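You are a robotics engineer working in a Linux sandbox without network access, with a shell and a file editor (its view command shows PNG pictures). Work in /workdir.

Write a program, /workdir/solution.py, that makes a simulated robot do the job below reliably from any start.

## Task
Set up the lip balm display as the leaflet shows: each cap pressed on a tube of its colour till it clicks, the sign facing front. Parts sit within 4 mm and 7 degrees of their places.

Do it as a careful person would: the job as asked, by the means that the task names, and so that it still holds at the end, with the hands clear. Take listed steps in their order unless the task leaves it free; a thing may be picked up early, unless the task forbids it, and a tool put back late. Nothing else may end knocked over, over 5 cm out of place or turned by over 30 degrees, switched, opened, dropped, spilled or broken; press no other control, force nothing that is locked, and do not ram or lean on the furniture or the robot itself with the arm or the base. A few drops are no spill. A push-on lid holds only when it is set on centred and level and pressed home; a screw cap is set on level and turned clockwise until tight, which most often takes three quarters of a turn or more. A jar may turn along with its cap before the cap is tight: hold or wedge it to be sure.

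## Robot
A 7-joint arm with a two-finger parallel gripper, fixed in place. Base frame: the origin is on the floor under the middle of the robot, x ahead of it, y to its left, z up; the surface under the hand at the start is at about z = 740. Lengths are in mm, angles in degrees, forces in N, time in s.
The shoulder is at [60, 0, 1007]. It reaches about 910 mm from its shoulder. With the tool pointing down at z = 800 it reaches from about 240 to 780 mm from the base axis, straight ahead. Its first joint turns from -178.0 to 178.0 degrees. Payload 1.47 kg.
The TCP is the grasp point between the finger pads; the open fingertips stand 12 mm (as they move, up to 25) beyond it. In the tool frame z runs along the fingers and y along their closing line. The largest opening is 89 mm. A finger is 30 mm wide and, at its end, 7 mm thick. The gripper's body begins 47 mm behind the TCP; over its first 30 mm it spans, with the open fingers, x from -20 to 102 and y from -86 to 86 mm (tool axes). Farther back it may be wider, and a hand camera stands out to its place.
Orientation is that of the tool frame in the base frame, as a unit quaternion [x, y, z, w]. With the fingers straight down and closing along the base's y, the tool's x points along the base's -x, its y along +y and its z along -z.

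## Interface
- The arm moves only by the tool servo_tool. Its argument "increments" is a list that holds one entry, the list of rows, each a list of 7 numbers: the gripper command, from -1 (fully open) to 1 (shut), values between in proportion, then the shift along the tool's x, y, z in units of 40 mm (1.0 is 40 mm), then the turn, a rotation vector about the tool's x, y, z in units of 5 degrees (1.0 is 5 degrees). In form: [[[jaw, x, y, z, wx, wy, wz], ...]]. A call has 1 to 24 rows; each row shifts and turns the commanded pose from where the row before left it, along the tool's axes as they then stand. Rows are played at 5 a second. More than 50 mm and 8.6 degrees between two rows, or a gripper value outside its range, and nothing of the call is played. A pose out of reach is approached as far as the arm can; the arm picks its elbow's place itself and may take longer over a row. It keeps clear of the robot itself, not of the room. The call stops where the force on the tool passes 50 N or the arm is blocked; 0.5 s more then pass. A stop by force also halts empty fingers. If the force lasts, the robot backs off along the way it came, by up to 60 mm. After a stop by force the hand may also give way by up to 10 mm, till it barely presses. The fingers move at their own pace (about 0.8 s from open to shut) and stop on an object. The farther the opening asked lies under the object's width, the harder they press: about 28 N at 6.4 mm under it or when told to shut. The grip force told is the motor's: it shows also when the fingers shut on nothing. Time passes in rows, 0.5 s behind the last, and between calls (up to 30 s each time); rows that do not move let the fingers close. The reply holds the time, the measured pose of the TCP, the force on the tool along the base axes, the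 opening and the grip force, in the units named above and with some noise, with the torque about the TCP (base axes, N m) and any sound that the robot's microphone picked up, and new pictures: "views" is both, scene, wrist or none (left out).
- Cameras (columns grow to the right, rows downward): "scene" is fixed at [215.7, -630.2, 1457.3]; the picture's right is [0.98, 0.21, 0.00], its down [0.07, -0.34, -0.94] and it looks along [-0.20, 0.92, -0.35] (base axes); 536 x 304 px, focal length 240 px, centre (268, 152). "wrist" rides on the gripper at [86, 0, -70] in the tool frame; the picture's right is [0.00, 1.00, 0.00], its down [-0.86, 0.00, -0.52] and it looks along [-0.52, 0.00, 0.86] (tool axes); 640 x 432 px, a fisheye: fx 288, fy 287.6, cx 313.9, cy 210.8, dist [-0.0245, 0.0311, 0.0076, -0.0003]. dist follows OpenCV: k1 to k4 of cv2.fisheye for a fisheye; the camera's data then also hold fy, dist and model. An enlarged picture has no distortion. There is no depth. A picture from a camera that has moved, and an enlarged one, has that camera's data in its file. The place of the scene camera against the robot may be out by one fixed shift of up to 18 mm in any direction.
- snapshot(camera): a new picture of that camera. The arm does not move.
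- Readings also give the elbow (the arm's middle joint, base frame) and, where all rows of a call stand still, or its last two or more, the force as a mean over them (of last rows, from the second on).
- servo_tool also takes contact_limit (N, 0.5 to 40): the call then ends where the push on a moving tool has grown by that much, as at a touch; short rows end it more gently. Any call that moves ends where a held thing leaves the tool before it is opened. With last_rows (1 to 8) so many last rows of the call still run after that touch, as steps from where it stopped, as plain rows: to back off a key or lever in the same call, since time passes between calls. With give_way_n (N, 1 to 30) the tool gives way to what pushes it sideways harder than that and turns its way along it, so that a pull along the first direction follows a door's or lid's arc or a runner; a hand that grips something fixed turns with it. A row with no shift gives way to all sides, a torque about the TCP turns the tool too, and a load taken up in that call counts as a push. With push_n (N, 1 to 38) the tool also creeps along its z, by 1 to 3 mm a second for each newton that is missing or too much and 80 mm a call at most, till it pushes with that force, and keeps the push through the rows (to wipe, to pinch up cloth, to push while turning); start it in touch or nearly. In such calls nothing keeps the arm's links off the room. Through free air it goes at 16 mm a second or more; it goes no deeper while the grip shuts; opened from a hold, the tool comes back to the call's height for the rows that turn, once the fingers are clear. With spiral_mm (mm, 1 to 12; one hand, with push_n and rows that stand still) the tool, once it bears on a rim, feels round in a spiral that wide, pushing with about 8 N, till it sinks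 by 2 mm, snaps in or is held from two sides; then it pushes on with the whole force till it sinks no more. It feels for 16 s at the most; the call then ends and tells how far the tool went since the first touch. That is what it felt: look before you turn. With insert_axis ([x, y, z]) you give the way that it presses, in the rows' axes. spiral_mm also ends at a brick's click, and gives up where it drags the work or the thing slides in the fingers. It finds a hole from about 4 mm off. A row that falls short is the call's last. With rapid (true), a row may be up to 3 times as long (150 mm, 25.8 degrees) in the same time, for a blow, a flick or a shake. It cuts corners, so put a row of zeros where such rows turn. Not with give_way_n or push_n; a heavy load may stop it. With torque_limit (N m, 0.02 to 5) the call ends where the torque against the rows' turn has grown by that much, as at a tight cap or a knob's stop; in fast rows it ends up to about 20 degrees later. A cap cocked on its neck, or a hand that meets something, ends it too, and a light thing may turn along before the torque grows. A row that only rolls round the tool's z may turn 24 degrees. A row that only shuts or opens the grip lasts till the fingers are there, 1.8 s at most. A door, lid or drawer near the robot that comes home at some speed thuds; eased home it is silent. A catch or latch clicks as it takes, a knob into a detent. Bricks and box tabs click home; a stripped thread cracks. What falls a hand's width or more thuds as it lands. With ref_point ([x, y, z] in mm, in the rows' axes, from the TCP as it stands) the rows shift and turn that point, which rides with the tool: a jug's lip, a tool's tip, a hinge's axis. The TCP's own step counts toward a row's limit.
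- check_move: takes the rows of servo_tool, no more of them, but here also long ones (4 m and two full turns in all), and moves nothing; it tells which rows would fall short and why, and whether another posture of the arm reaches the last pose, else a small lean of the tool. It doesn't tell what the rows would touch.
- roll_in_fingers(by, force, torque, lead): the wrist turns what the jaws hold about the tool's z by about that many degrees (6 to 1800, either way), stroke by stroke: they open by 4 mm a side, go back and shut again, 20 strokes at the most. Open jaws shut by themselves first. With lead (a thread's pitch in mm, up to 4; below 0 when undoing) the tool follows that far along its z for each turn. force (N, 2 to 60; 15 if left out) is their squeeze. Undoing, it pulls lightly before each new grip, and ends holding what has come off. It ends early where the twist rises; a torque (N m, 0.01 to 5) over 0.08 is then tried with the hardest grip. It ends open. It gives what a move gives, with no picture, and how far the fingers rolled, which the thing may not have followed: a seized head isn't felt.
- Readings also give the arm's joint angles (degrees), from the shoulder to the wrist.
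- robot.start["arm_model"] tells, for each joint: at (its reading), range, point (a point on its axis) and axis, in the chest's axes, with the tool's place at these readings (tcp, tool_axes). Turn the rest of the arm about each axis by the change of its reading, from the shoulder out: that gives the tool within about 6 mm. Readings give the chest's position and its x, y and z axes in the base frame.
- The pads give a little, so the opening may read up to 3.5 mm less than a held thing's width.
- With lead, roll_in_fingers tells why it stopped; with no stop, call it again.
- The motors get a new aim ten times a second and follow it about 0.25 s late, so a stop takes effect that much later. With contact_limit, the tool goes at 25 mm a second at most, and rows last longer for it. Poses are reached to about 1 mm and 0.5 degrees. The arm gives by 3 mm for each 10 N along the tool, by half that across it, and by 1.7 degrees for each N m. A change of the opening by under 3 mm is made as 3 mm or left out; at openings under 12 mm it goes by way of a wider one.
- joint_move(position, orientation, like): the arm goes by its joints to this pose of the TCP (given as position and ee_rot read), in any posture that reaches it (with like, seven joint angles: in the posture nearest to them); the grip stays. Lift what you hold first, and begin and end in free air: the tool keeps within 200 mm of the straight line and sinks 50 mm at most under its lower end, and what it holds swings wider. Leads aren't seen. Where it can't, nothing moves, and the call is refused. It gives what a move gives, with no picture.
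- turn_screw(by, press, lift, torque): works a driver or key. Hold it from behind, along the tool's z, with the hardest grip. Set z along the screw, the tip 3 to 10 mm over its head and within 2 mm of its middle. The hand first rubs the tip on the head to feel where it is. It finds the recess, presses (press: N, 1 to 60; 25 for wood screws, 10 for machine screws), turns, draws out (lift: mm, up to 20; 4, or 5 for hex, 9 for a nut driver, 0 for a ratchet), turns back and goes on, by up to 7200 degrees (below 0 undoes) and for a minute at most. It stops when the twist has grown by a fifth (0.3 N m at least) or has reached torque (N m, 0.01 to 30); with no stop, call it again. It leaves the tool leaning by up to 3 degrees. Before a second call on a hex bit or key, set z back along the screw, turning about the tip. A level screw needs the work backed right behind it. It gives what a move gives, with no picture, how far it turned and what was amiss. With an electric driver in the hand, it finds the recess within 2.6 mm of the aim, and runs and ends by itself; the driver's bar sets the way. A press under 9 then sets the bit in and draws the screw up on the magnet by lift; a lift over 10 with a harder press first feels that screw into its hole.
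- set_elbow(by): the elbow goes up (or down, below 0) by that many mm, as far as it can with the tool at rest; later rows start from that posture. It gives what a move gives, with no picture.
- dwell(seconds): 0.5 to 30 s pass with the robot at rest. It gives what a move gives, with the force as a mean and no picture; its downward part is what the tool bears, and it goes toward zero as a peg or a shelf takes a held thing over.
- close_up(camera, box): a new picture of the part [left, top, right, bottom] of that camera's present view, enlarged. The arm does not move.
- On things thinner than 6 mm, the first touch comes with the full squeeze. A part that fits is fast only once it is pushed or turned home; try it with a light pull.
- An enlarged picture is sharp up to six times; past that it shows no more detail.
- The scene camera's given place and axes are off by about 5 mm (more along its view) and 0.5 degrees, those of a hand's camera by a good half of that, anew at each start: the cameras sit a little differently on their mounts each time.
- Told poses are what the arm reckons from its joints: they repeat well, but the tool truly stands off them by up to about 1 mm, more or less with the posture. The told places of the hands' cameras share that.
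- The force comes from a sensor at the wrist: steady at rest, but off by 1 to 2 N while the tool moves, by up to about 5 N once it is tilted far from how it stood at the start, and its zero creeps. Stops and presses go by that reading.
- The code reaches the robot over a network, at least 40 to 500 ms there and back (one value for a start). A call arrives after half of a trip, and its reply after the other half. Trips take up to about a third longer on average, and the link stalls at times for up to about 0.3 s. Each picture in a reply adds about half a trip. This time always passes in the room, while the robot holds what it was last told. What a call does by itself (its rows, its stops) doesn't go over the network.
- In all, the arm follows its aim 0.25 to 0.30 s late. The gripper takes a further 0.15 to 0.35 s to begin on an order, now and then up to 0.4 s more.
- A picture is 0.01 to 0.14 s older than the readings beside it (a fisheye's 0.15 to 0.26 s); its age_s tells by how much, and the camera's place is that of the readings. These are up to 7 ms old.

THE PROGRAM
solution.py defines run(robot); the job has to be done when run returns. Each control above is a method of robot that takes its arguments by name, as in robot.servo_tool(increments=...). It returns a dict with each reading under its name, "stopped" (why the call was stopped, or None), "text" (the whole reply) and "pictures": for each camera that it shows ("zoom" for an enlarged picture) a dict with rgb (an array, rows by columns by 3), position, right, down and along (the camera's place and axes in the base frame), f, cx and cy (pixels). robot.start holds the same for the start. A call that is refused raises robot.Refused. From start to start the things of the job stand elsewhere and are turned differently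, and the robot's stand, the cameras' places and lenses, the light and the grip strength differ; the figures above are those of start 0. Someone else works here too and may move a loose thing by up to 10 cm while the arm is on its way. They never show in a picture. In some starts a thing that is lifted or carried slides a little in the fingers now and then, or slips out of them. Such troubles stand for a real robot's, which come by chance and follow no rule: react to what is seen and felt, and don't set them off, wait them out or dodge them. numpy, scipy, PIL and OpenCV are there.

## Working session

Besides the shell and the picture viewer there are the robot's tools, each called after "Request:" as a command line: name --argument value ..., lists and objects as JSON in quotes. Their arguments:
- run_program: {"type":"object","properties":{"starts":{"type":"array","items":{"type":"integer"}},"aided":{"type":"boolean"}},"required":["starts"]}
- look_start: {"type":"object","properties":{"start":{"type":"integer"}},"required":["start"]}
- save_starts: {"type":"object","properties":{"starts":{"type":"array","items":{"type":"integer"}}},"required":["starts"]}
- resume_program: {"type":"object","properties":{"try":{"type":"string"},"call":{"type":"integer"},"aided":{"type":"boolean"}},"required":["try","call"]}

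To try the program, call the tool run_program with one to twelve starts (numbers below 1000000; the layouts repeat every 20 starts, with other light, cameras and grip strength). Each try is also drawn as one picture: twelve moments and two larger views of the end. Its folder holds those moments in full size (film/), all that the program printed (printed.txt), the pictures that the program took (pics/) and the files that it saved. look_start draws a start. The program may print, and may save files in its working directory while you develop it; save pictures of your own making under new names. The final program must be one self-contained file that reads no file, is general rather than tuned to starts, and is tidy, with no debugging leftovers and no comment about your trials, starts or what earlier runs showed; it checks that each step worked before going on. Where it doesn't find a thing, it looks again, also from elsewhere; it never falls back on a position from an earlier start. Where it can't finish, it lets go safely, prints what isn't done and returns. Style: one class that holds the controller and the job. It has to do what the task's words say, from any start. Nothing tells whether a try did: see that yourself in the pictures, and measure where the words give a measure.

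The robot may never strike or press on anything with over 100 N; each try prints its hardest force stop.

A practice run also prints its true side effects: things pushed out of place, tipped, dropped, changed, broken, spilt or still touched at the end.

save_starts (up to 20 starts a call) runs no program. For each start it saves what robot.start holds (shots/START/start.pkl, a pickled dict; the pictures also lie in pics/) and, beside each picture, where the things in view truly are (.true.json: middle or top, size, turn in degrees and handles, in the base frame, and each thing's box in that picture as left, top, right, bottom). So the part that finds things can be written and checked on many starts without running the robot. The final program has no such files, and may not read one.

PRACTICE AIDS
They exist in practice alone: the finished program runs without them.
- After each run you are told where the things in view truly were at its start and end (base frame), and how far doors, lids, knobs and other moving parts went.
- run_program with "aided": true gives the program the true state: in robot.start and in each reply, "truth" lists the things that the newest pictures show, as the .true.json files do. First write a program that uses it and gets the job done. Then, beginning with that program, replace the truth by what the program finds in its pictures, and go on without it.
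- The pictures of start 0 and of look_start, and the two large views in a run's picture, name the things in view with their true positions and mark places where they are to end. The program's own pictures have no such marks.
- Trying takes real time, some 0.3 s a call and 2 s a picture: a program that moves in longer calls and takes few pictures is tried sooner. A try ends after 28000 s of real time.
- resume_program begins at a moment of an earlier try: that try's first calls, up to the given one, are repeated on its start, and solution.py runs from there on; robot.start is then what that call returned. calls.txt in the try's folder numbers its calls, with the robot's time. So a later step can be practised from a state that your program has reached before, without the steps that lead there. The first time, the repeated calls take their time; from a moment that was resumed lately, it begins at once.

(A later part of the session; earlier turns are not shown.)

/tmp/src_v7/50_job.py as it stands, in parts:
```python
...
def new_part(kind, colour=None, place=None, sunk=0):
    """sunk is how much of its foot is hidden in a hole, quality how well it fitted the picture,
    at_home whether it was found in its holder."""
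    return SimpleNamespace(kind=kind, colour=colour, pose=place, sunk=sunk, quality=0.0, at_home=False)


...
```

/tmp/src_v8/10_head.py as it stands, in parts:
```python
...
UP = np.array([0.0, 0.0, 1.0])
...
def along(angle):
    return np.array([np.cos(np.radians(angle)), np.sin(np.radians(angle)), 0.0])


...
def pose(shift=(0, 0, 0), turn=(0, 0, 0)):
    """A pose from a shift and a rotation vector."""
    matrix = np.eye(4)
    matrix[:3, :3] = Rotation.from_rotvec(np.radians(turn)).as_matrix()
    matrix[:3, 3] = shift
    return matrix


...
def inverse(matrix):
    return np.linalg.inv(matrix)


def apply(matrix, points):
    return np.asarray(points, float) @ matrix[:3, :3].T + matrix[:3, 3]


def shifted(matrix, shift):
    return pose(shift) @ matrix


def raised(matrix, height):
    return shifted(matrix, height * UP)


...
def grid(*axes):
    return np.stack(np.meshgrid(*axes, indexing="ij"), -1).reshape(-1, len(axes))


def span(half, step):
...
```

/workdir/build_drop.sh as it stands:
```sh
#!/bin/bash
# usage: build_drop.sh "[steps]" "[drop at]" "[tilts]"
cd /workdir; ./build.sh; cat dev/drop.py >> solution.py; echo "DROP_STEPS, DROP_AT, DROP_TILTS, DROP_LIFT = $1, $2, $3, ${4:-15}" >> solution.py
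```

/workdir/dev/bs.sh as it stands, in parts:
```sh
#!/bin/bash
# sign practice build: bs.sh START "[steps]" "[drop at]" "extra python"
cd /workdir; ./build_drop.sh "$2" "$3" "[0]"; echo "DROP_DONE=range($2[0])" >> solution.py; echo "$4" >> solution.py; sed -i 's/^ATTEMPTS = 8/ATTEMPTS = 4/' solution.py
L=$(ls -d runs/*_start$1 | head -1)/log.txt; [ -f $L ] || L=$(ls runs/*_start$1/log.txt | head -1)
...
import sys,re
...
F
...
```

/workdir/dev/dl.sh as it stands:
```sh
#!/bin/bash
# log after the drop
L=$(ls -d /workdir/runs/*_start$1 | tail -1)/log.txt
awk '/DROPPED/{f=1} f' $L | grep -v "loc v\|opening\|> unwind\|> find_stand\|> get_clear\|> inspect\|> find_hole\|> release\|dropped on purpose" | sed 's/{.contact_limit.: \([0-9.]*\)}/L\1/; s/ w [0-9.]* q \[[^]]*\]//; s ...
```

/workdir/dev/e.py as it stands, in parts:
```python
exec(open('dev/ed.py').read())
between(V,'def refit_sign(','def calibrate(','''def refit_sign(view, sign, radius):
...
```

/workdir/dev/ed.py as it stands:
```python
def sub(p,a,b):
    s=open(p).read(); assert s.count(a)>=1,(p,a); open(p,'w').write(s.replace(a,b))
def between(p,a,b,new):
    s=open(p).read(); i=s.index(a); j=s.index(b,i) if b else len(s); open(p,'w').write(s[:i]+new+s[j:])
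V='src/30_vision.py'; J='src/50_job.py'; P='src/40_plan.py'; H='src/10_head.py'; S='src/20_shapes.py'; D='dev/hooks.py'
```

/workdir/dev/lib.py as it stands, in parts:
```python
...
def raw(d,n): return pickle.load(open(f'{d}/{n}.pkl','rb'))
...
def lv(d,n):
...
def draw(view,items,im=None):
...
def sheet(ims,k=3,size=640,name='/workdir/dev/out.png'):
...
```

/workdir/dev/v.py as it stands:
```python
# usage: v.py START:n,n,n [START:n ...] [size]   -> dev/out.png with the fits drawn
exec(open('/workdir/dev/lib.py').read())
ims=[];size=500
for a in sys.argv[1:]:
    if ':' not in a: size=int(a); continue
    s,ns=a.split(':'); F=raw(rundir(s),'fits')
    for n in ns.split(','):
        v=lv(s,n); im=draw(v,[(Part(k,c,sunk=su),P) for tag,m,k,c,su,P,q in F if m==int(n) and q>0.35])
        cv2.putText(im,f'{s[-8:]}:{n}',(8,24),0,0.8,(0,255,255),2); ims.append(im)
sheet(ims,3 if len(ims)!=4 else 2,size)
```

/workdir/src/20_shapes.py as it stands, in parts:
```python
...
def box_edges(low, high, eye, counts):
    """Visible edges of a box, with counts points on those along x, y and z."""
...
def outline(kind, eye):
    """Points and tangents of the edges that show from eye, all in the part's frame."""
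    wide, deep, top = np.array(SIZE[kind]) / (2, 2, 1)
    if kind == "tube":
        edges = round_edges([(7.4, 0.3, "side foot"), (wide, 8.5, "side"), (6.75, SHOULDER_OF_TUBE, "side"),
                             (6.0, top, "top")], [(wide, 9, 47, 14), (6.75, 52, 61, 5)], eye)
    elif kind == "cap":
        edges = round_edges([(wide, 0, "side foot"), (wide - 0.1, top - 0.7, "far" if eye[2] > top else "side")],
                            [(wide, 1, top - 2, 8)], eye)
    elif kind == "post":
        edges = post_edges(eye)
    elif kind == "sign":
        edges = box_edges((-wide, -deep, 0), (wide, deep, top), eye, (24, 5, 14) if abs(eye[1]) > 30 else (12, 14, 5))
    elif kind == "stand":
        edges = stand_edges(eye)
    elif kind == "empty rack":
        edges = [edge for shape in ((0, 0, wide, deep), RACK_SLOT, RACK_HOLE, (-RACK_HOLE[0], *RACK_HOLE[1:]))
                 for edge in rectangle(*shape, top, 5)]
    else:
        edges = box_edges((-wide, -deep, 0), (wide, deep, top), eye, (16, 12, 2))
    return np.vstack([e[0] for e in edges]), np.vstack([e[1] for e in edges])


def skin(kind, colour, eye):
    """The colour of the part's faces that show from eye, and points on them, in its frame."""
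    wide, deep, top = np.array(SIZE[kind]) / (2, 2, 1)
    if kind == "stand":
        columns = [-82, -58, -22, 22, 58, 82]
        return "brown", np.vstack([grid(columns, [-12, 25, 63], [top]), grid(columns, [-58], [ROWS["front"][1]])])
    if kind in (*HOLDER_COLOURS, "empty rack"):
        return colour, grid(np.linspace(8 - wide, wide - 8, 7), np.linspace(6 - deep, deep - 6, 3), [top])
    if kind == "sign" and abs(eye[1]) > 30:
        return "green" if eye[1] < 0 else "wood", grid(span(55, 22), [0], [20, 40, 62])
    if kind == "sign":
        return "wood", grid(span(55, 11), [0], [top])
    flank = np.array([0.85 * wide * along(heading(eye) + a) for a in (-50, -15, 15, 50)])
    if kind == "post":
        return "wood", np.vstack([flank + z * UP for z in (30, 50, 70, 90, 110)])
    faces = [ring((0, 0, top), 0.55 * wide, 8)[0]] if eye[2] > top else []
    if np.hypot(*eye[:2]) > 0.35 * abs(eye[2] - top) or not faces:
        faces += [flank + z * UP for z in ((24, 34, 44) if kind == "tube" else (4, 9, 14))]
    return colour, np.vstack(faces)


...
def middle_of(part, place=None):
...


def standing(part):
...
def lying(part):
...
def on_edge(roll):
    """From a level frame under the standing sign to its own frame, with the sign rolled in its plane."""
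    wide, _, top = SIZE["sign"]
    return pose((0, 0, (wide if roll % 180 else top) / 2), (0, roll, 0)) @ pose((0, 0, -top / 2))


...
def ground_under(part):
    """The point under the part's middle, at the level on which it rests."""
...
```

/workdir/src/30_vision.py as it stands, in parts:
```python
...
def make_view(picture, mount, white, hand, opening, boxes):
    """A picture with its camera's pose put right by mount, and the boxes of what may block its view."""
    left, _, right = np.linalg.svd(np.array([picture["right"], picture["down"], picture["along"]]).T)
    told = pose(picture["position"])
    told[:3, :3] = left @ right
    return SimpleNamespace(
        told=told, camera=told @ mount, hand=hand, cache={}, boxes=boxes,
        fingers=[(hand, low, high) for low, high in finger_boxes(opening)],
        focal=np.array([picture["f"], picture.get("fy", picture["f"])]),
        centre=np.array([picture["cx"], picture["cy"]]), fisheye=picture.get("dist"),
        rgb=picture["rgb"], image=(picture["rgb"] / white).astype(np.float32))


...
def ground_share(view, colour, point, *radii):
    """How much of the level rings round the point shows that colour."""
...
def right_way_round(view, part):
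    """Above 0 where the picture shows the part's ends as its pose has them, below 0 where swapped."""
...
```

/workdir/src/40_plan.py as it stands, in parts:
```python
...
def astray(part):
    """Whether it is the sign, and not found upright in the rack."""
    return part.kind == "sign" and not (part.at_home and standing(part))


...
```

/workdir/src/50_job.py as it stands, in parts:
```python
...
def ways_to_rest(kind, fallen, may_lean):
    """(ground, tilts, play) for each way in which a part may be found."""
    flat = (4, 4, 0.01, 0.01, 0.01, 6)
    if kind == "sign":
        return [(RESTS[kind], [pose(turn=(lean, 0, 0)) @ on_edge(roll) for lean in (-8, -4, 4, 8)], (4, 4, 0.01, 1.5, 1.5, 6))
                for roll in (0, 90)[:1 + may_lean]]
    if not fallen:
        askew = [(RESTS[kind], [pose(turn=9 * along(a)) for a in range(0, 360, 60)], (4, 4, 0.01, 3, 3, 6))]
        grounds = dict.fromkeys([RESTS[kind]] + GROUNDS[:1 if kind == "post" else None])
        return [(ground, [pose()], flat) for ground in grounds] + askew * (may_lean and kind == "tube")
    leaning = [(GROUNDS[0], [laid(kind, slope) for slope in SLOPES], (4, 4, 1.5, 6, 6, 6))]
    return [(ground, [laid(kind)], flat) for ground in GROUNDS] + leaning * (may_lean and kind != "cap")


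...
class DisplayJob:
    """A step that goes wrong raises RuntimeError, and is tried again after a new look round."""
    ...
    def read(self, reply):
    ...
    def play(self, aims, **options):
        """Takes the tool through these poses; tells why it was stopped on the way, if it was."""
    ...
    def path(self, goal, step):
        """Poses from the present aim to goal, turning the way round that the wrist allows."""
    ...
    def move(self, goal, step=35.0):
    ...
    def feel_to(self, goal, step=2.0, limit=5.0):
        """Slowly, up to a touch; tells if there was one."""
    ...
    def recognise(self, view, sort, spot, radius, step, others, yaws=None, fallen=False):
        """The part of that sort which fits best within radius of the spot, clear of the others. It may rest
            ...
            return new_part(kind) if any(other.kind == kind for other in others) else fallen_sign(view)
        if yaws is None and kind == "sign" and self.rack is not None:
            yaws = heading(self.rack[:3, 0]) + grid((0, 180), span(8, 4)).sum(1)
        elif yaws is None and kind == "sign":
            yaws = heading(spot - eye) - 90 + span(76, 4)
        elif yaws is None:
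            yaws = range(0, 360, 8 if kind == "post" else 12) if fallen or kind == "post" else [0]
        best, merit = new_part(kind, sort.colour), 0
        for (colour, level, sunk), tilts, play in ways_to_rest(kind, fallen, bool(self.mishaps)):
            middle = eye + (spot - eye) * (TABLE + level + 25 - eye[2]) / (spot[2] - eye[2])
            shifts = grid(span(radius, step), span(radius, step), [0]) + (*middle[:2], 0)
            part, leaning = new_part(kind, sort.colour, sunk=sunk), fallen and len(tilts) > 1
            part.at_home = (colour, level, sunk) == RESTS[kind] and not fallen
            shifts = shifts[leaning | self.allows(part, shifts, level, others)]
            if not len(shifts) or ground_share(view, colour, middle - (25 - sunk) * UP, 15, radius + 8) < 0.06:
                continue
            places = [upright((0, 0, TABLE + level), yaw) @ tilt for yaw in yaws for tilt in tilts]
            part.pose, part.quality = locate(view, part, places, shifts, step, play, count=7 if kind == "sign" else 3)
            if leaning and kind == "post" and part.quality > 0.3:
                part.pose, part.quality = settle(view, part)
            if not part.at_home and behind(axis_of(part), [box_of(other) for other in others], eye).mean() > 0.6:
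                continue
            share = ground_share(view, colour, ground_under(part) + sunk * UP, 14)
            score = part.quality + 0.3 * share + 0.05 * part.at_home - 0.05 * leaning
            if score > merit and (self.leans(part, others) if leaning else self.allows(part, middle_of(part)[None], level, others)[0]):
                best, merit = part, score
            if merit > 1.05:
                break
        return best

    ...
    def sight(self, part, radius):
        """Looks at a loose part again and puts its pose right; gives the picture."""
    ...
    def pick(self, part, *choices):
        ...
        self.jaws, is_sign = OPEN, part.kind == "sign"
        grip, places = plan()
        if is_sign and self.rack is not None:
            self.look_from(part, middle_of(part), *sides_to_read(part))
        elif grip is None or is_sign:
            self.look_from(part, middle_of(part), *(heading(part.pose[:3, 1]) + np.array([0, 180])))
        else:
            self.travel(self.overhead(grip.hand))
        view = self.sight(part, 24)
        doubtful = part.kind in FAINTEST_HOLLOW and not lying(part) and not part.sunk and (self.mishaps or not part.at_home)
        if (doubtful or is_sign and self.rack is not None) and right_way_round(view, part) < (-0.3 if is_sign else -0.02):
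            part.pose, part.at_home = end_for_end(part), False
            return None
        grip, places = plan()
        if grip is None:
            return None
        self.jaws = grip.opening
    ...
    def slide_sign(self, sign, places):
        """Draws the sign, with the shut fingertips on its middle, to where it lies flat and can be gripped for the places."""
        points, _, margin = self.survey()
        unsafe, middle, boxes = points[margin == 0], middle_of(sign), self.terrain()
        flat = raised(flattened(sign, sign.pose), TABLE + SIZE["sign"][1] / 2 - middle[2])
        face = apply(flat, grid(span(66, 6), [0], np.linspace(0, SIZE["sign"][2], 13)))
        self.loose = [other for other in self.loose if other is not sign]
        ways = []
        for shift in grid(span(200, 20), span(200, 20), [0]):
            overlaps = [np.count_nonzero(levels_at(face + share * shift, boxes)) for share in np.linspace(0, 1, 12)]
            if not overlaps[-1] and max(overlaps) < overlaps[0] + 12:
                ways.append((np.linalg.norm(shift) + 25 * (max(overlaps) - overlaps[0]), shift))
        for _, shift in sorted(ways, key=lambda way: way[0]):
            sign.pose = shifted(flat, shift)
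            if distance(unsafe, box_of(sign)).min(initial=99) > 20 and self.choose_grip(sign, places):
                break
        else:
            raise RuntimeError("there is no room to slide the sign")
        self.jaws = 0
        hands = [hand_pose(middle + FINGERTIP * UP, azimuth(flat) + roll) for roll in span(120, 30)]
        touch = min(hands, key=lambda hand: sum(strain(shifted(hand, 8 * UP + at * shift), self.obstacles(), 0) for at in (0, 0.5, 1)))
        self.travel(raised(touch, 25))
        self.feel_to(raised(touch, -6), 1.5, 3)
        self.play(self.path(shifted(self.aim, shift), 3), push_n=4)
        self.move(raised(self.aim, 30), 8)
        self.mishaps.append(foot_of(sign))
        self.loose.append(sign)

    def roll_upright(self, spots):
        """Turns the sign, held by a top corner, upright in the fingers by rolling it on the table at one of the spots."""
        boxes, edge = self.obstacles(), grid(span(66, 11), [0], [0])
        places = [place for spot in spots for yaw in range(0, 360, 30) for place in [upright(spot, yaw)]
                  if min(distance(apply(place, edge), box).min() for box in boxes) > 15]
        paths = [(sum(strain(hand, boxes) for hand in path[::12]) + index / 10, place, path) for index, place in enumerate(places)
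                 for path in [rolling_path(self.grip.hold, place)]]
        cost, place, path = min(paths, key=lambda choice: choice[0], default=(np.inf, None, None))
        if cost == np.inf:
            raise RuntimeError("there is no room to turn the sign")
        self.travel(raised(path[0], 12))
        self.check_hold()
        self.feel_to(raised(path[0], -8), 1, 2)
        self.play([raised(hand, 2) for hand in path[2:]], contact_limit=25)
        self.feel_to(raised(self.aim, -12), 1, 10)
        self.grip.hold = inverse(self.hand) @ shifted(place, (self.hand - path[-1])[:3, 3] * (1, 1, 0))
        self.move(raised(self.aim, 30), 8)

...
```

View /workdir/dev/out.png

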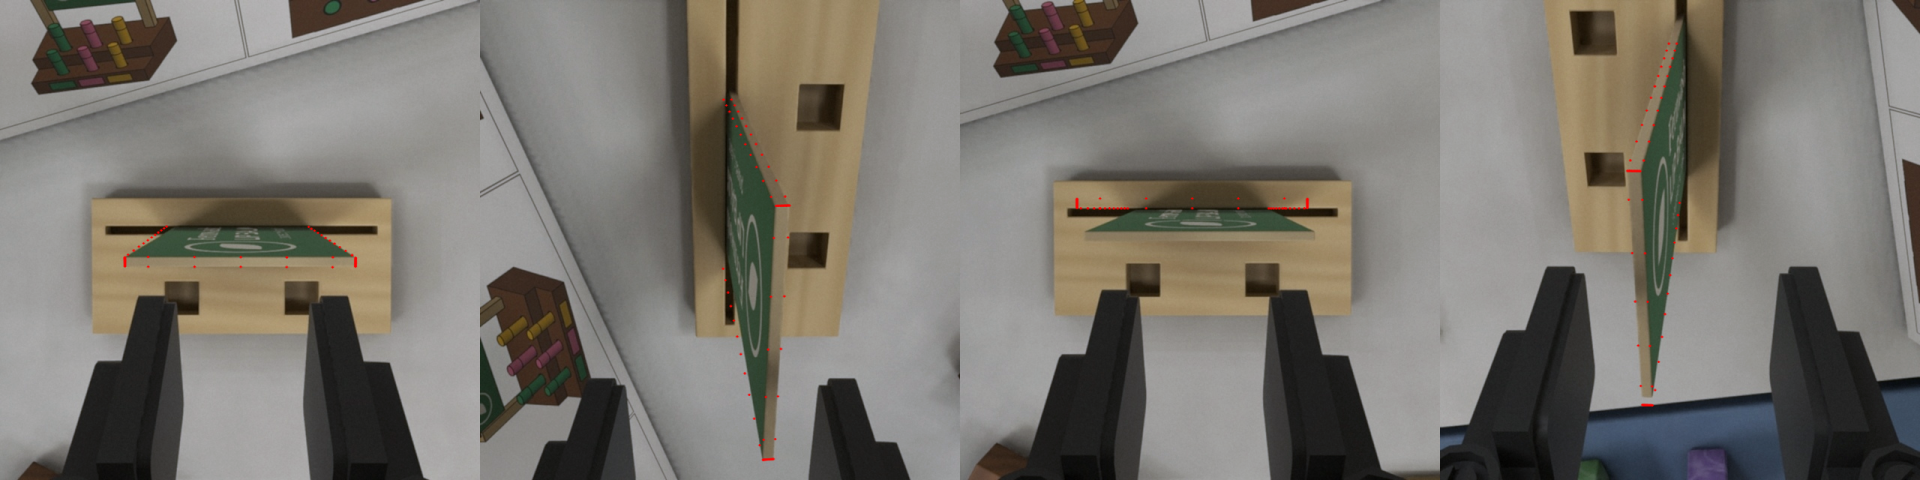

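```bash
cd /workdir && python - <<'E'
exec(open('dev/ed.py').read())
sub(S,'''        edges = box_edges((-wide, -deep, 0), (wide, deep, top), eye, (24, 5, 14) if abs(eye[1]) > 30 else (12, 14, 5))''',
'''        counts = (24, 5, 14) if abs(eye[1]) > 30 else (14, 5, 14) if abs(eye[0]) > 2 * wide else (12, 14, 5)
        edges = box_edges((-wide, -deep, 0), (wide, deep, top), eye, counts)''')
sub(S,'''    if kind == "sign" and abs(eye[1]) > 30:
        return "green" if eye[1] < 0 else "wood", grid(span(55, 22), [0], [20, 40, 62])
    if kind == "sign":
        return "wood", grid(span(55, 11), [0], [top])
''','''    if kind == "sign":
        end_on = abs(eye[0]) > 2 * wide
        if abs(eye[1]) > (12 if end_on else 30):
            return "green" if eye[1] < 0 else "wood", grid(span(55, 22), [np.sign(eye[1]) * deep * end_on], [20, 40, 62])
        return "wood", grid([np.sign(eye[0]) * wide], [0], range(5, 70, 10)) if end_on else grid(span(55, 11), [0], [top])
''')
E
python dev/t6.py | sed 's/np.float64//g; s/np.int64//g;s/np.float32//g'
```

```text
88 eye [-249.59   -5.95   33.26] q 0.97 err [-0.04 -1.19 -0.13] rwr 0.9395345 0.3
89 eye [-177.09   -5.2   -40.89] q 0.91 err [-0.58 -0.67 -0.15] rwr 0.6410726 0.3
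117 eye [-248.49   -0.09   31.91] q 0.91 err [ 0.8  -1.38 -0.15] rwr 0.83512366 0.3
118 eye [-174.77   -5.69  129.05] q 0.92 err [ 1.4  -3.4  -0.05] rwr 0.9316406 0.3
88 [((0.3), (0.28), (-8)), (0.5, (0.37), (-7)), (0.52, (0.51), (-6)), (0.42, (0.56), (-5)), (0.45, (0.59), (-4)), (0.67, (0.7), (-3)), (0.69, (0.77), (-2)), ((0.29), (0.57), (-1)), ((0.33), (0.6), (0)), (0.97, (0.82), (1)), (0.97, (0.9), (2)), (0.97, (0.86), (3)), (0.97, (0.72), (4)), (0.97, (0.56), (5)), ((0.32), (0.39), (6)), ((0.13), (0.26), (7)), ((0.16), (0.23), (8))]
[((0.9), array([-3.4, -2.8, -0. ])), ((0.89), array([-7.1, -6.2, -0. ])), ((0.83), array([ 9.4, -6.2, -0. ]))]
89 [((0.19), (0.34), (-8)), ((0.26), (0.39), (-7)), ((0.25), (0.42), (-6)), ((0.29), (0.44), (-5)), ((0.24), (0.44), (-4)), ((0.28), (0.46), (-3)), ((0.24), (0.48), (-2)), ((0.27), (0.44), (-1)), ((0.2), (0.3), (0)), (0.62, (0.77), (1)), (0.91, (0.87), (2)), (0.9, (0.87), (3)), (0.9, (0.81), (4)), ((0.51), (0.7), (5)), ((0.38), (0.55), (6)), ((0.39), (0.45), (7)), ((0.15), (0.36), (8))]
[((0.87), array([-4.9, -1.3, -0. ])), ((0.81), array([-3.8, -1.2, -0.2])), ((0.78), array([-6. , -4.5,  0. ]))]
117 [((0.17), (0.2), (-8)), ((0.28), (0.27), (-7)), ((0.39), (0.34), (-6)), (0.45, (0.47), (-5)), (0.45, (0.56), (-4)), (0.42, (0.55), (-3)), (0.53, (0.7), (-2)), ((0.19), (0.78), (-1)), ((0.3), (0.56), (0)), (0.91, (0.8), (1)), (0.91, (0.9), (2)), (0.92, (0.83), (3)), (0.92, (0.68), (4)), (0.91, (0.55), (5)), ((0.31), (0.38), (6)), ((0.16), (0.29), (7)), ((0.13), (0.17), (8))]
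[((0.9), array([-3.4, -2.8, -0. ])), ((0.84), array([-4.5, -4.5,  0. ])), ((0.77), array([ 7.9, -7.7, -0. ]))]
118 [((0.3), (0.42), (-8)), ((0.32), (0.45), (-7)), ((0.29), (0.46), (-6)), ((0.32), (0.48), (-5)), ((0.29), (0.39), (-4)), ((0.26), (0.41), (-3)), ((0.28), (0.39), (-2)), (0.65, (0.85), (1)), (0.92, (0.92), (2)), (0.96, (0.9), (3)), ((0.61), (0.84), (4)), (0.52, (0.72), (5)), ((0.4), (0.58), (6)), ((0.22), (0.44), (7)), ((0.19), (0.34), (8))]
[((0.92), array([-1.9, -4.3, -0. ])), ((0.87), array([ 1.1, -8.8, -0. ])), ((0.84), array([-0.8, -2.7, -0.2]))]
```

```bash
cd /workdir && sed -i 's/ATTEMPTS = 4/ATTEMPTS = 5/' dev/bs.sh && dev/bs.sh 132 "[14]" "[14]" "DROP_FRACTION=0.3"
```

```text
2004 solution.py
DROP_MOUNT=([1.01, -0.24, 1.51],[-0.18, 0.02, 0.03]); DROP_STAND=([400.3, 278.7, 740.0],-173.5)
```

Request:
resume_program --try "056_start132" --call 336 --aided true

```text
start 132: the program ran to its end; ended at 838 s after 154 calls; force stops 0; side effects: none; picture: runs/065_start132/film.png
truly, at the start (base frame, mm): display stand middle [400.0, 279.0, 766.0], turned -173.0 degrees; mint lip balm middle [304.0, 463.0, 776.0], turned -116.0 degrees; rose lip balm middle [237.0, 474.0, 776.0], turned -91.0 degrees; honey lip balm middle [320.0, 529.0, 776.0], turned -66.0 degrees; mint lip balm middle [263.0, 436.0, 776.0], turned -41.0 degrees; rose lip balm middle [346.0, 491.0, 776.0], turned -16.0 degrees; honey lip balm middle [279.0, 502.0, 776.0], turned 9.0 degrees; sign post middle [593.0, 340.0, 806.0], turned -50.0 degrees; sign post middle [632.0, 294.0, 806.0], turned -140.0 degrees; display sign middle [640.0, 340.0, 781.0], turned -50.0 degrees; balm cap middle [583.0, 141.0, 757.0], turned 127.0 degrees; balm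 cap middle [556.0, 178.0, 757.0], turned 127.0 degrees; balm cap middle [516.0, 148.0, 757.0], turned 127.0 degrees; balm cap middle [503.0, 81.0, 757.0], turned 127.0 degrees; pale rail middle [127.0, 573.0, 747.0], turned -40.0 degrees; pouring block middle [292.0, 482.0, 750.0], turned -56.0 degrees
truly, at the end (base frame, mm): display stand middle [400.0, 279.0, 766.0], turned -173.0 degrees; mint lip balm middle [440.0, 329.0, 781.0], turned -80.0 degrees; rose lip balm middle [400.0, 278.0, 803.0], turned -133.0 degrees; honey lip balm middle [350.0, 319.0, 781.0], turned -40.0 degrees; mint lip balm middle [445.0, 283.0, 803.0], turned -125.0 degrees; rose lip balm middle [395.0, 324.0, 781.0], turned -12.0 degrees; honey lip balm middle [356.0, 272.0, 803.0], turned -93.0 degrees; sign post middle [473.0, 237.0, 824.0], turned -173.0 degrees; sign post middle [338.0, 222.0, 824.0], turned 7.0 degrees; display sign middle [531.0, 305.0, 751.0], turned -78.0 degrees; balm cap middle [445.0, 283.0, 830.0], turned 157.0 degrees; balm cap middle [395.0, 324.0, 808.0], turned -151.0 degrees; balm cap middle [350.0, 319.0, 808.0], turned -149.0 degrees; balm cap middle [440.0, 329.0, 808.0], turned -153.0 degrees; balm cap middle [400.0, 278.0, 830.0], turned 124.0 degrees; balm cap middle [356.0, 272.0, 830.0], turned 144.0 degrees
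sign: dropped on purpose
sign: there is no room to slide the sign
sign: the sign is not where it was
sign: there is no room to slide the sign
sign: there is no room to slide the sign
FAILED sign
```

```bash
cd /workdir && dev/dl.sh 132 90
```

```text
645 DROPPED sign [526.7 296.1 891.7] yaw -108.7 lean 0.1
651 > do_step sign  call 31
658 > take_stock call 35
666 sheet v23 sign  [497.8 298.1 742.8] yaw 102.2 lean 74.2 q 0.94 err [-0.2  0.   1.3] tilt 106 yaw -78.0
666 > stand_sign_up sign call 47
666 > pick sign   call 47
672 sheet v24 sign  [497.4 296.8 741.6] yaw 101.9 lean 74.3 q 0.98 err [-0.7 -1.3  0.1] tilt 106 yaw -78.0
672 hollowness (right way round) v24 0.0
672 > slide_sign sign  call 49
684 !! there is no room to slide the sign
692 > do_step sign  call 57
699 > take_stock call 61
707 sheet v38 sign  [497.9 298.2 742.9] yaw 102.3 lean 74.3 q 0.89 err [-0.1  0.2  1.4] tilt 106 yaw -78.0
731 > stand_sign_up sign call 91
731 > free_spots call 91
741 > pick sign  call 95
741 grip [608. 362. 881.] roll 83 pitch 4*1 open 38.0 cost 1.5 strain 0.6
748 !! the sign is not where it was
755 > do_step sign  call 103
762 > take_stock call 107
770 sheet v67 sign  [497.7 298.  743. ] yaw 102.3 lean 74.2 q 0.94 err [-0.4 -0.1  1.5] tilt 106 yaw -78.0
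770 > stand_sign_up sign call 119
770 > pick sign   call 119
776 sheet v68 sign  [497.2 297.1 741.5] yaw 101.9 lean 74.3 q 0.98 err [-0.8 -1.  -0. ] tilt 106 yaw -78.0
776 hollowness (right way round) v68 0.0
776 > slide_sign sign  call 121
787 !! there is no room to slide the sign
796 > do_step sign  call 129
803 > take_stock call 133
811 sheet v82 sign  [497.8 297.9 742.9] yaw 102.3 lean 74.3 q 0.96 err [-0.3 -0.1  1.3] tilt 106 yaw -78.0
811 > stand_sign_up sign call 145
811 > pick sign   call 145
817 sheet v83 sign  [497.7 297.2 741.7] yaw 101.9 lean 74.2 q 0.98 err [-0.4 -0.8  0.2] tilt 106 yaw -78.0
817 hollowness (right way round) v83 0.0
817 > slide_sign sign  call 147
829 !! there is no room to slide the sign
829 > withdraw  call 151
838 end cpu 69
```

```bash
cd /workdir && grep -n "loc v4[0-9]\|loc v5[0-9]" runs/065_start132/log.txt | cut -c1-160 | head -20; python dev/v.py 132:23,24 640
```

```text
59:[ 715.0]     loc v44 sign  [633.3 320.6 746. ] yaw 128.2 lean 9.5 q 0.75 err [96.7 14.4 29.5] tilt 106 yaw -78.0
60:[ 715.0]     loc v44 sign  [666.8 269.1 811.4] yaw 9.7 lean 94.5 q 0.37 err [113.5  -9.1  57.6] tilt 106 yaw -78.0
62:[ 731.3]     loc v52 sign  [635.4 341.1 746. ] yaw 130.2 lean 9.1 q 0.51 err [108.9  39.3  29.6] tilt 106 yaw -78.0
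63:[ 731.3]     loc v52 sign  [648.2 321.6 811.8] yaw 34.0 lean 90.4 q 1.00 err [94.6 43.4 60.6] tilt 106 yaw -78.0
69:[ 748.6]       loc v55 sign  [655.2 327.6 811.2] yaw -133.3 lean 90.4 q 0.00 
77:[ 757.1]     loc v56 stand  [400.1 279.7 739.3] yaw -173.5 lean 0.0 q 0.83 err [ 0.1  0.7 -0.7] tilt 0 yaw -173.0
79:[ 762.1]     loc v57 sign  [405.7 230.1 840. ] yaw -173.5 lean 0.0 q 0.00 
81:[ 765.4]     loc v58 rack wood [624.3 326.9 740. ] yaw 130.0 lean 0.0 q 0.83 
82:[ 765.4]     loc v59 sign  [621.3 334.4 746. ] yaw 127.2 lean 8.4 q 0.52 err [85.3 28.4 29.6] tilt 106 yaw -78.0
83:[ 765.4]     loc v59 sign  [616.3 333.3 811.4] yaw 50.0 lean 89.8 q 0.23 
```

View /workdir/dev/out.png

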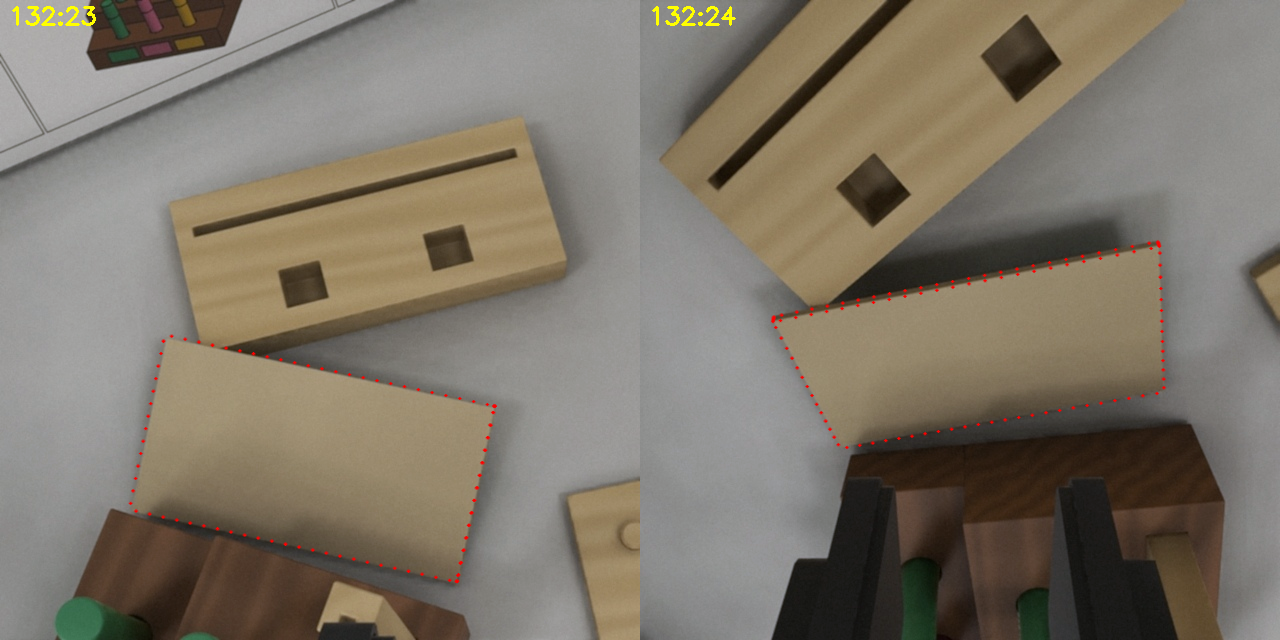

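```bash
cd /workdir && python - <<'E'
exec(open('dev/ed.py').read())
sub(J,"        for shift in grid(span(200, 20), span(200, 20), [0]):\n","        for shift in grid(span(220, 20), [0], span(180, 12)) @ flat[:3, :3].T:\n")
sub(J,"max(overlaps) < overlaps[0] + 12","max(overlaps) < overlaps[0] + 20")
sub(J,"""            share = ground_share(view, colour, ground_under(part) + sunk * UP, 14)
""","""            if kind == "sign" and lying(part) and abs(apply(inverse(part.pose), eye)[1]) < 15:   # the bare slot looks like that
                continue
            share = ground_share(view, colour, ground_under(part) + sunk * UP, 14)
""")
E
dev/bs.sh 132 "[14]" "[14]" "DROP_FRACTION=0.3"
```

```text
2006 solution.py
DROP_MOUNT=([1.01, -0.24, 1.51],[-0.18, 0.02, 0.03]); DROP_STAND=([400.3, 278.7, 740.0],-173.5)
```

Request:
resume_program --try "056_start132" --call 336 --aided true

```text
start 132: the program ran to its end; ended at 1088 s after 270 calls; force stops 0; side effects: none; picture: runs/066_start132/film.png
truly, at the start (base frame, mm): display stand middle [400.0, 279.0, 766.0], turned -173.0 degrees; mint lip balm middle [304.0, 463.0, 776.0], turned -116.0 degrees; rose lip balm middle [237.0, 474.0, 776.0], turned -91.0 degrees; honey lip balm middle [320.0, 529.0, 776.0], turned -66.0 degrees; mint lip balm middle [263.0, 436.0, 776.0], turned -41.0 degrees; rose lip balm middle [346.0, 491.0, 776.0], turned -16.0 degrees; honey lip balm middle [279.0, 502.0, 776.0], turned 9.0 degrees; sign post middle [593.0, 340.0, 806.0], turned -50.0 degrees; sign post middle [632.0, 294.0, 806.0], turned -140.0 degrees; display sign middle [640.0, 340.0, 781.0], turned -50.0 degrees; balm cap middle [583.0, 141.0, 757.0], turned 127.0 degrees; balm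 cap middle [556.0, 178.0, 757.0], turned 127.0 degrees; balm cap middle [516.0, 148.0, 757.0], turned 127.0 degrees; balm cap middle [503.0, 81.0, 757.0], turned 127.0 degrees; pale rail middle [127.0, 573.0, 747.0], turned -40.0 degrees; pouring block middle [292.0, 482.0, 750.0], turned -56.0 degrees
truly, at the end (base frame, mm): display stand middle [400.0, 279.0, 766.0], turned -173.0 degrees; mint lip balm middle [440.0, 329.0, 781.0], turned -80.0 degrees; rose lip balm middle [400.0, 278.0, 803.0], turned -133.0 degrees; honey lip balm middle [350.0, 319.0, 781.0], turned -40.0 degrees; mint lip balm middle [445.0, 283.0, 803.0], turned -125.0 degrees; rose lip balm middle [395.0, 324.0, 781.0], turned -12.0 degrees; honey lip balm middle [356.0, 272.0, 803.0], turned -93.0 degrees; sign post middle [473.0, 237.0, 824.0], turned -173.0 degrees; sign post middle [338.0, 222.0, 824.0], turned 7.0 degrees; display sign middle [646.0, 330.0, 787.0], turned 129.0 degrees; balm cap middle [445.0, 283.0, 830.0], turned 157.0 degrees; balm cap middle [395.0, 324.0, 808.0], turned -151.0 degrees; balm cap middle [350.0, 319.0, 808.0], turned -149.0 degrees; balm cap middle [440.0, 329.0, 808.0], turned -153.0 degrees; balm cap middle [400.0, 278.0, 830.0], turned 124.0 degrees; balm cap middle [356.0, 272.0, 830.0], turned 144.0 degrees
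sign: dropped on purpose
sign: the sign is not where it was
sign: the sign is not where it was
sign: the sign is not where it was
sign: the sign is not where it was
FAILED sign
```

```bash
cd /workdir && dev/dl.sh 132 90
```

```text
673 DROPPED sign [526.6 296.5 891.9] yaw -108.7 lean 0.3
678 > do_step sign  call 50
685 > take_stock call 54
707 sheet v48 sign  [490.3 297.8 741.5] yaw 98.8 lean 90.0 q 0.99 err [0.9 0.1 0.5] tilt 90 yaw -81.0
707 > stand_sign_up sign call 75
707 > pick sign   call 75
718 hollowness (right way round) v49 0.0
718 > slide_sign sign  call 79
730 grip [471. 490. 764.] roll -49 pitch 25*-1 open 78.0 cost 8.25 strain 2.7
748 call 88 L3 p [524.2, 303.2, 767.7] F [-0.5, 0.5, 0.0] | row 19: touch | 
754 call 89 {'push_n': 4} p [502.5, 369.1, 767.5] F [0.7, -1.3, 4.1] |  | 
759 call 90 {'push_n': 4} p [479.3, 434.6, 767.4] F [0.0, -1.1, 4.5] |  | 
760 call 91 {'push_n': 4} p [478.9, 438.0, 767.3] F [0.5, -1.1, 3.9] |  | 
761 > stand_sign_up sign call 92
761 > pick sign   call 92
761 grip [471. 490. 764.] roll -49 pitch 25*-1 open 78.0 cost 8.25 strain 2.7
765 !! the sign is not where it was
774 > do_step sign  call 99
780 > take_stock call 103
788 sheet v64 sign  [470.3 399.7 741.5] yaw 102.5 lean 90.0 q 0.84 err [-0.5 -0.8  0.5] tilt 90 yaw -77.0
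788 sheet v65 sign  [470.4 400.2 741.5] yaw 103.0 lean 90.0 q 0.84 err [-0.5  0.1  0.5] tilt 90 yaw -77.0
839 sheet v92 sign  [538.6 414.2 741.5] yaw -77.5 lean 90.0 q 0.97 err [-0.6 -1.4  0.5] tilt 90 yaw -77.0
839 sheet v91 sign  [466.4 398.9 741.5] yaw 103.0 lean 90.0 q 0.96 err [-4.4 -1.2  0.5] tilt 90 yaw -77.0
839 sheet v92 sign  [538.6 414.2 741.5] yaw -77.5 lean 90.0 q 0.97 err [-0.6 -1.4  0.5] tilt 90 yaw -77.0
839 sheet v93 sign  [461.1 394.1 758.8] yaw 103.3 lean 93.1 q 0.86 err [-10.   -5.8  15.8] tilt 90 yaw -77.0
853 sheet v103 sign  [538.5 415.5 741.5] yaw -77.1 lean 90.0 q 0.90 err [-0.6 -0.3  0.5] tilt 90 yaw -77.0
853 > stand_sign_up sign call 162
853 > pick sign   call 162
853 grip [493. 459. 764.] roll -56 pitch 25*-1 open 78.0 cost 8.25 strain 1.4
860 sheet v105 sign  [470.4 399.7 741.5] yaw 102.6 lean 90.0 q 0.90 err [-0.4 -0.7  0.5] tilt 90 yaw -77.0
860 hollowness (right way round) v105 0.0
860 grip [493. 459. 764.] roll -56 pitch 25*-1 open 78.0 cost 8.25 strain 1.4
873 call 169 L3 p [493.1, 459.4, 761.3] F [-0.3, 1.0, 0.9] | row 22: touch | 
876 > set_in_rack  call 172
878 > flip_wrist  call 173
894 hold v107 sign  [678.3 324.8 845. ] yaw -26.4 lean 90.5 q 0.95 err [ 0.7 -0.6  0.7] tilt 91 yaw -19.0
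894 hold [-38.8   35.    42.72] -> [-37.91  36.28  42.59] turn [ 0.05  0.41 -0.79]
901 call 183 L5.0 p [621.1, 324.9, 865.4] F [-1.2, 0.6, 3.8] |  | 
905 > stand_sign_up sign call 185
905 > free_spots call 185
919 > pick sign  call 192
919 grip [625. 354. 882.] roll 83 pitch 0*1 open 38.0 cost 1.5 strain 0.4
924 hollowness (right way round) v110 0.94
924 grip [626. 355. 882.] roll 83 pitch 1*1 open 38.0 cost 1.5 strain 0.5
936 call 199 L5.0 p [626.0, 354.8, 882.4] F [-0.5, 0.6, -0.5] |  | 
940 > roll_upright  call 201
954 call 205 L2 p [215.7, 341.5, 874.8] F [0.1, 0.9, -0.3] | row 16: touch | 
959 call 206 L25 p [239.3, 382.5, 841.6] F [1.4, 2.5, 4.5] |  | 
962 call 207 L25 p [243.9, 391.0, 823.8] F [-4.4, -6.3, 21.9] |  | 
965 call 208 L10 p [245.4, 393.4, 814.7] F [-2.4, -2.8, 23.6] |  | 
967 > set_in_rack  call 209
978 hold v112 sign  [656.1 351.  778.3] yaw 129.2 lean 0.1 q 0.38 err [-0.9  1.  -9.7] tilt 9 yaw 130.0
978 hold [-47.52  -0.29  73.86] -> [-47.52   0.19  73.86] turn [0.05 0.   0.  ]
985 call 216 L5.0 p [673.7, 295.6, 819.9] F [0.0, -0.1, 2.4] |  | 
988 > pick sign  call 218
995 hollowness (right way round) v113 0.31
1003 !! the sign is not where it was
1011 > do_step sign  call 228
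1018 > take_stock call 232
1027 > pick sign  call 240
1033 hollowness (right way round) v123 0.21
1041 !! the sign is not where it was
1049 > do_step sign  call 249
1056 > take_stock call 253
1065 > pick sign  call 261
1070 hollowness (right way round) v133 -0.1
1078 !! the sign is not where it was
1078 > withdraw  call 266
1088 end cpu 140
```

```bash
cd /workdir && python - <<'E'
exec(open('dev/ed.py').read())
sub(S,'''    return pose((0, 0, (wide if roll % 180 else top) / 2), (0, roll, 0)) @ pose((0, 0, -top / 2))''',
'''    return pose((0, 0, abs(along(roll)) @ (top, wide, 0) / 2), (0, roll, 0)) @ pose((0, 0, -top / 2))''')
sub(J,"for roll in (0, 90)[:1 + may_lean]]","for roll in ((0, 6, -6, 90) if may_lean else [0])]")
sub(J,"        for (colour, level, sunk), tilts, play in ways_to_rest(kind, fallen, bool(self.mishaps)):\n",
"        may_lean = self.rack is not None if kind == \"sign\" else bool(self.mishaps)\n        for (colour, level, sunk), tilts, play in ways_to_rest(kind, fallen, may_lean):\n")
sub(J,"score = part.quality + 0.3 * share + 0.05 * part.at_home - 0.05 * leaning","score = part.quality + 0.3 * share + 0.05 * (part.at_home and not astray(part)) - 0.05 * leaning")
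sub(P,'''    return part.kind == "sign" and not (part.at_home and standing(part))''','''    return part.kind == "sign" and not (part.at_home and standing(part) and abs(part.pose[2, 0]) < 0.06)''')
sub(J,"view = self.sight(part, 24)","view = self.sight(part, 24 if part.sunk or not is_sign else 45)")
sub(J,"self.play(self.path(shifted(self.aim, shift), 3), push_n=4)","self.play(self.path(shifted(self.aim, 1.15 * shift), 3), push_n=4)   # the sign lags a little")
sub(J,'''        self.play([raised(hand, 2) for hand in path[2:]], contact_limit=25)
        self.feel_to(raised(self.aim, -12), 1, 10)
''','''        self.play([raised(hand, 2) for hand in path[2:20]], contact_limit=25)
        self.play([raised(hand, 2) for hand in path[20:]], contact_limit=5)
        self.move(raised(self.hand, 5))
        self.feel_to(raised(self.aim, -25), 1.5, 8)
''')
E
grep -n "self.mishaps" src/50_job.py | cut -c1-170
cat > dev/t7.py <<'E'
exec(open('/workdir/dev/lib.py').read())
import sys
R=sys.argv[1]; F=raw(R,'fits')
rack=[P for tag,m,k,c,su,P,q in F if k=='empty rack'][-1]
J=DisplayJob.__new__(DisplayJob); J.rack=rack; J.mishaps=[rack[:3,3]]; J.holders={}; J.stand=new_part('stand')
ims=[]
for n in sys.argv[2:]:
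    v=lv(R,n); v.boxes=[b for b in v.boxes if abs(b[2][0]-66)>0.1]
    T=[t for t in v.truth if 'display sign' in t['name']][0]
    t=time.time(); f=J.recognise(v,new_part('sign'),apply(rack,(0,18,31)),24,1.5,[])
    if f.pose is None: print(n,'none'); continue
    print(n,'eye',apply(inverse(f.pose),v.camera[:3,3]),'q',round(f.quality,2),'err',middle_of(f)-T['centre'],'tilt',f.pose[2,0].round(3),T['tilt'],'rwr',right_way_round(v,f),round(time.time()-t,1))
    ims.append(draw(v,[(f,f.pose)]))
sheet(ims,4,480)
E
python dev/t7.py runs/066_start132 113 114 123 133; python dev/t7.py runs/063_start132 70 71;  python dev/t7.py runs/064_start132 120 121
```

```text
48:        self.mishaps = []   # the points of the table where parts were lost or set down
308:        may_lean = self.rack is not None if kind == "sign" else bool(self.mishaps)
345:            possible &= np.any([np.linalg.norm(flat - spot * (1, 1, 0), axis=1) < 220 for spot in self.mishaps], 0)
357:        likeliest = self.mishaps[-1] if fallen and self.mishaps else self.stand.pose[:3, 3]
391:        for count, overview in enumerate(self.stations(azimuth(self.stand.pose), self.mishaps[-1:])):
486:        doubtful = part.kind in FAINTEST_HOLLOW and not lying(part) and not part.sunk and (self.mishaps or not part.at_home)
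713:        self.mishaps.append(np.array([*place[:2, 3], TABLE]))
768:        self.mishaps.append(foot_of(sign))
851:                self.mishaps.append(np.array([*self.hand[:2, 3], TABLE]))
113 eye [-65.14  35.24 256.13] q 0.82 err [-2.74 25.66  0.54] tilt 0.113 6 rwr 0.0 3.2
114 eye [-96.85  -1.45 178.02] q 0.93 err [-3.14  3.29 -6.03] tilt -0.033 6 rwr 0.0 0.9
123 eye [ 88.03 -83.58 249.82] q 0.77 err [1.48 0.38 0.61] tilt -0.105 6 rwr 0.54036456 2.5
133 eye [ 81.47 -49.4  262.98] q 0.73 err [-2.69 -5.03  0.29] tilt -0.139 6 rwr -0.84138995 2.8
70 eye [-71.01  47.58 261.58] q 0.6 err [ -2.02 -15.66  -0.32] tilt 0.052 9 rwr 0.39034018 2.1
71 eye [-69.73  32.19 177.8 ] q 0.74 err [-5.94  9.02 -0.63] tilt 0.026 9 rwr 0.0 0.6
120 eye [ 65.55 -71.13 266.99] q 0.81 err [5.11 3.17 0.18] tilt -0.109 6 rwr -0.99523926 2.3
121 eye [-84.85  27.23 178.87] q 0.7 err [ 1.49 -2.6  -6.04] tilt -0.001 6 rwr 0.0 0.7
```

```bash
cd /workdir && python dev/t7.py runs/066_start132 113 114 123 133 >/dev/null; cp dev/out.png /tmp/a.png; python dev/t7.py runs/063_start132 70 71 >/dev/null; cp dev/out.png /tmp/b.png; python dev/t7.py runs/064_start132 120 121 > /dev/null; python -c "
import cv2,numpy as np
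a,b,c=[cv2.imread(f) for f in ('/tmp/a.png','/tmp/b.png','dev/out.png')]
cv2.imwrite('dev/out.png',np.vstack([a,np.hstack([b,c])]))"; grep "v7[01] " runs/063_start132/log.txt | cut -c1-150
```

```text
[ 865.7]     loc v70 sign  [639.5 338.4 746. ] yaw -52.0 lean 8.8 q 0.98 err [ 0.3 -0.9 -0.4] tilt 9 yaw -52.0
[ 865.7]     hollowness (right way round) v70 1.18
[ 875.9]     loc v71 sign  [639.2 337.8 746. ] yaw -51.9 lean 8.3 q 0.94 err [-0.  -1.  -0.4] tilt 9 yaw -52.0
```

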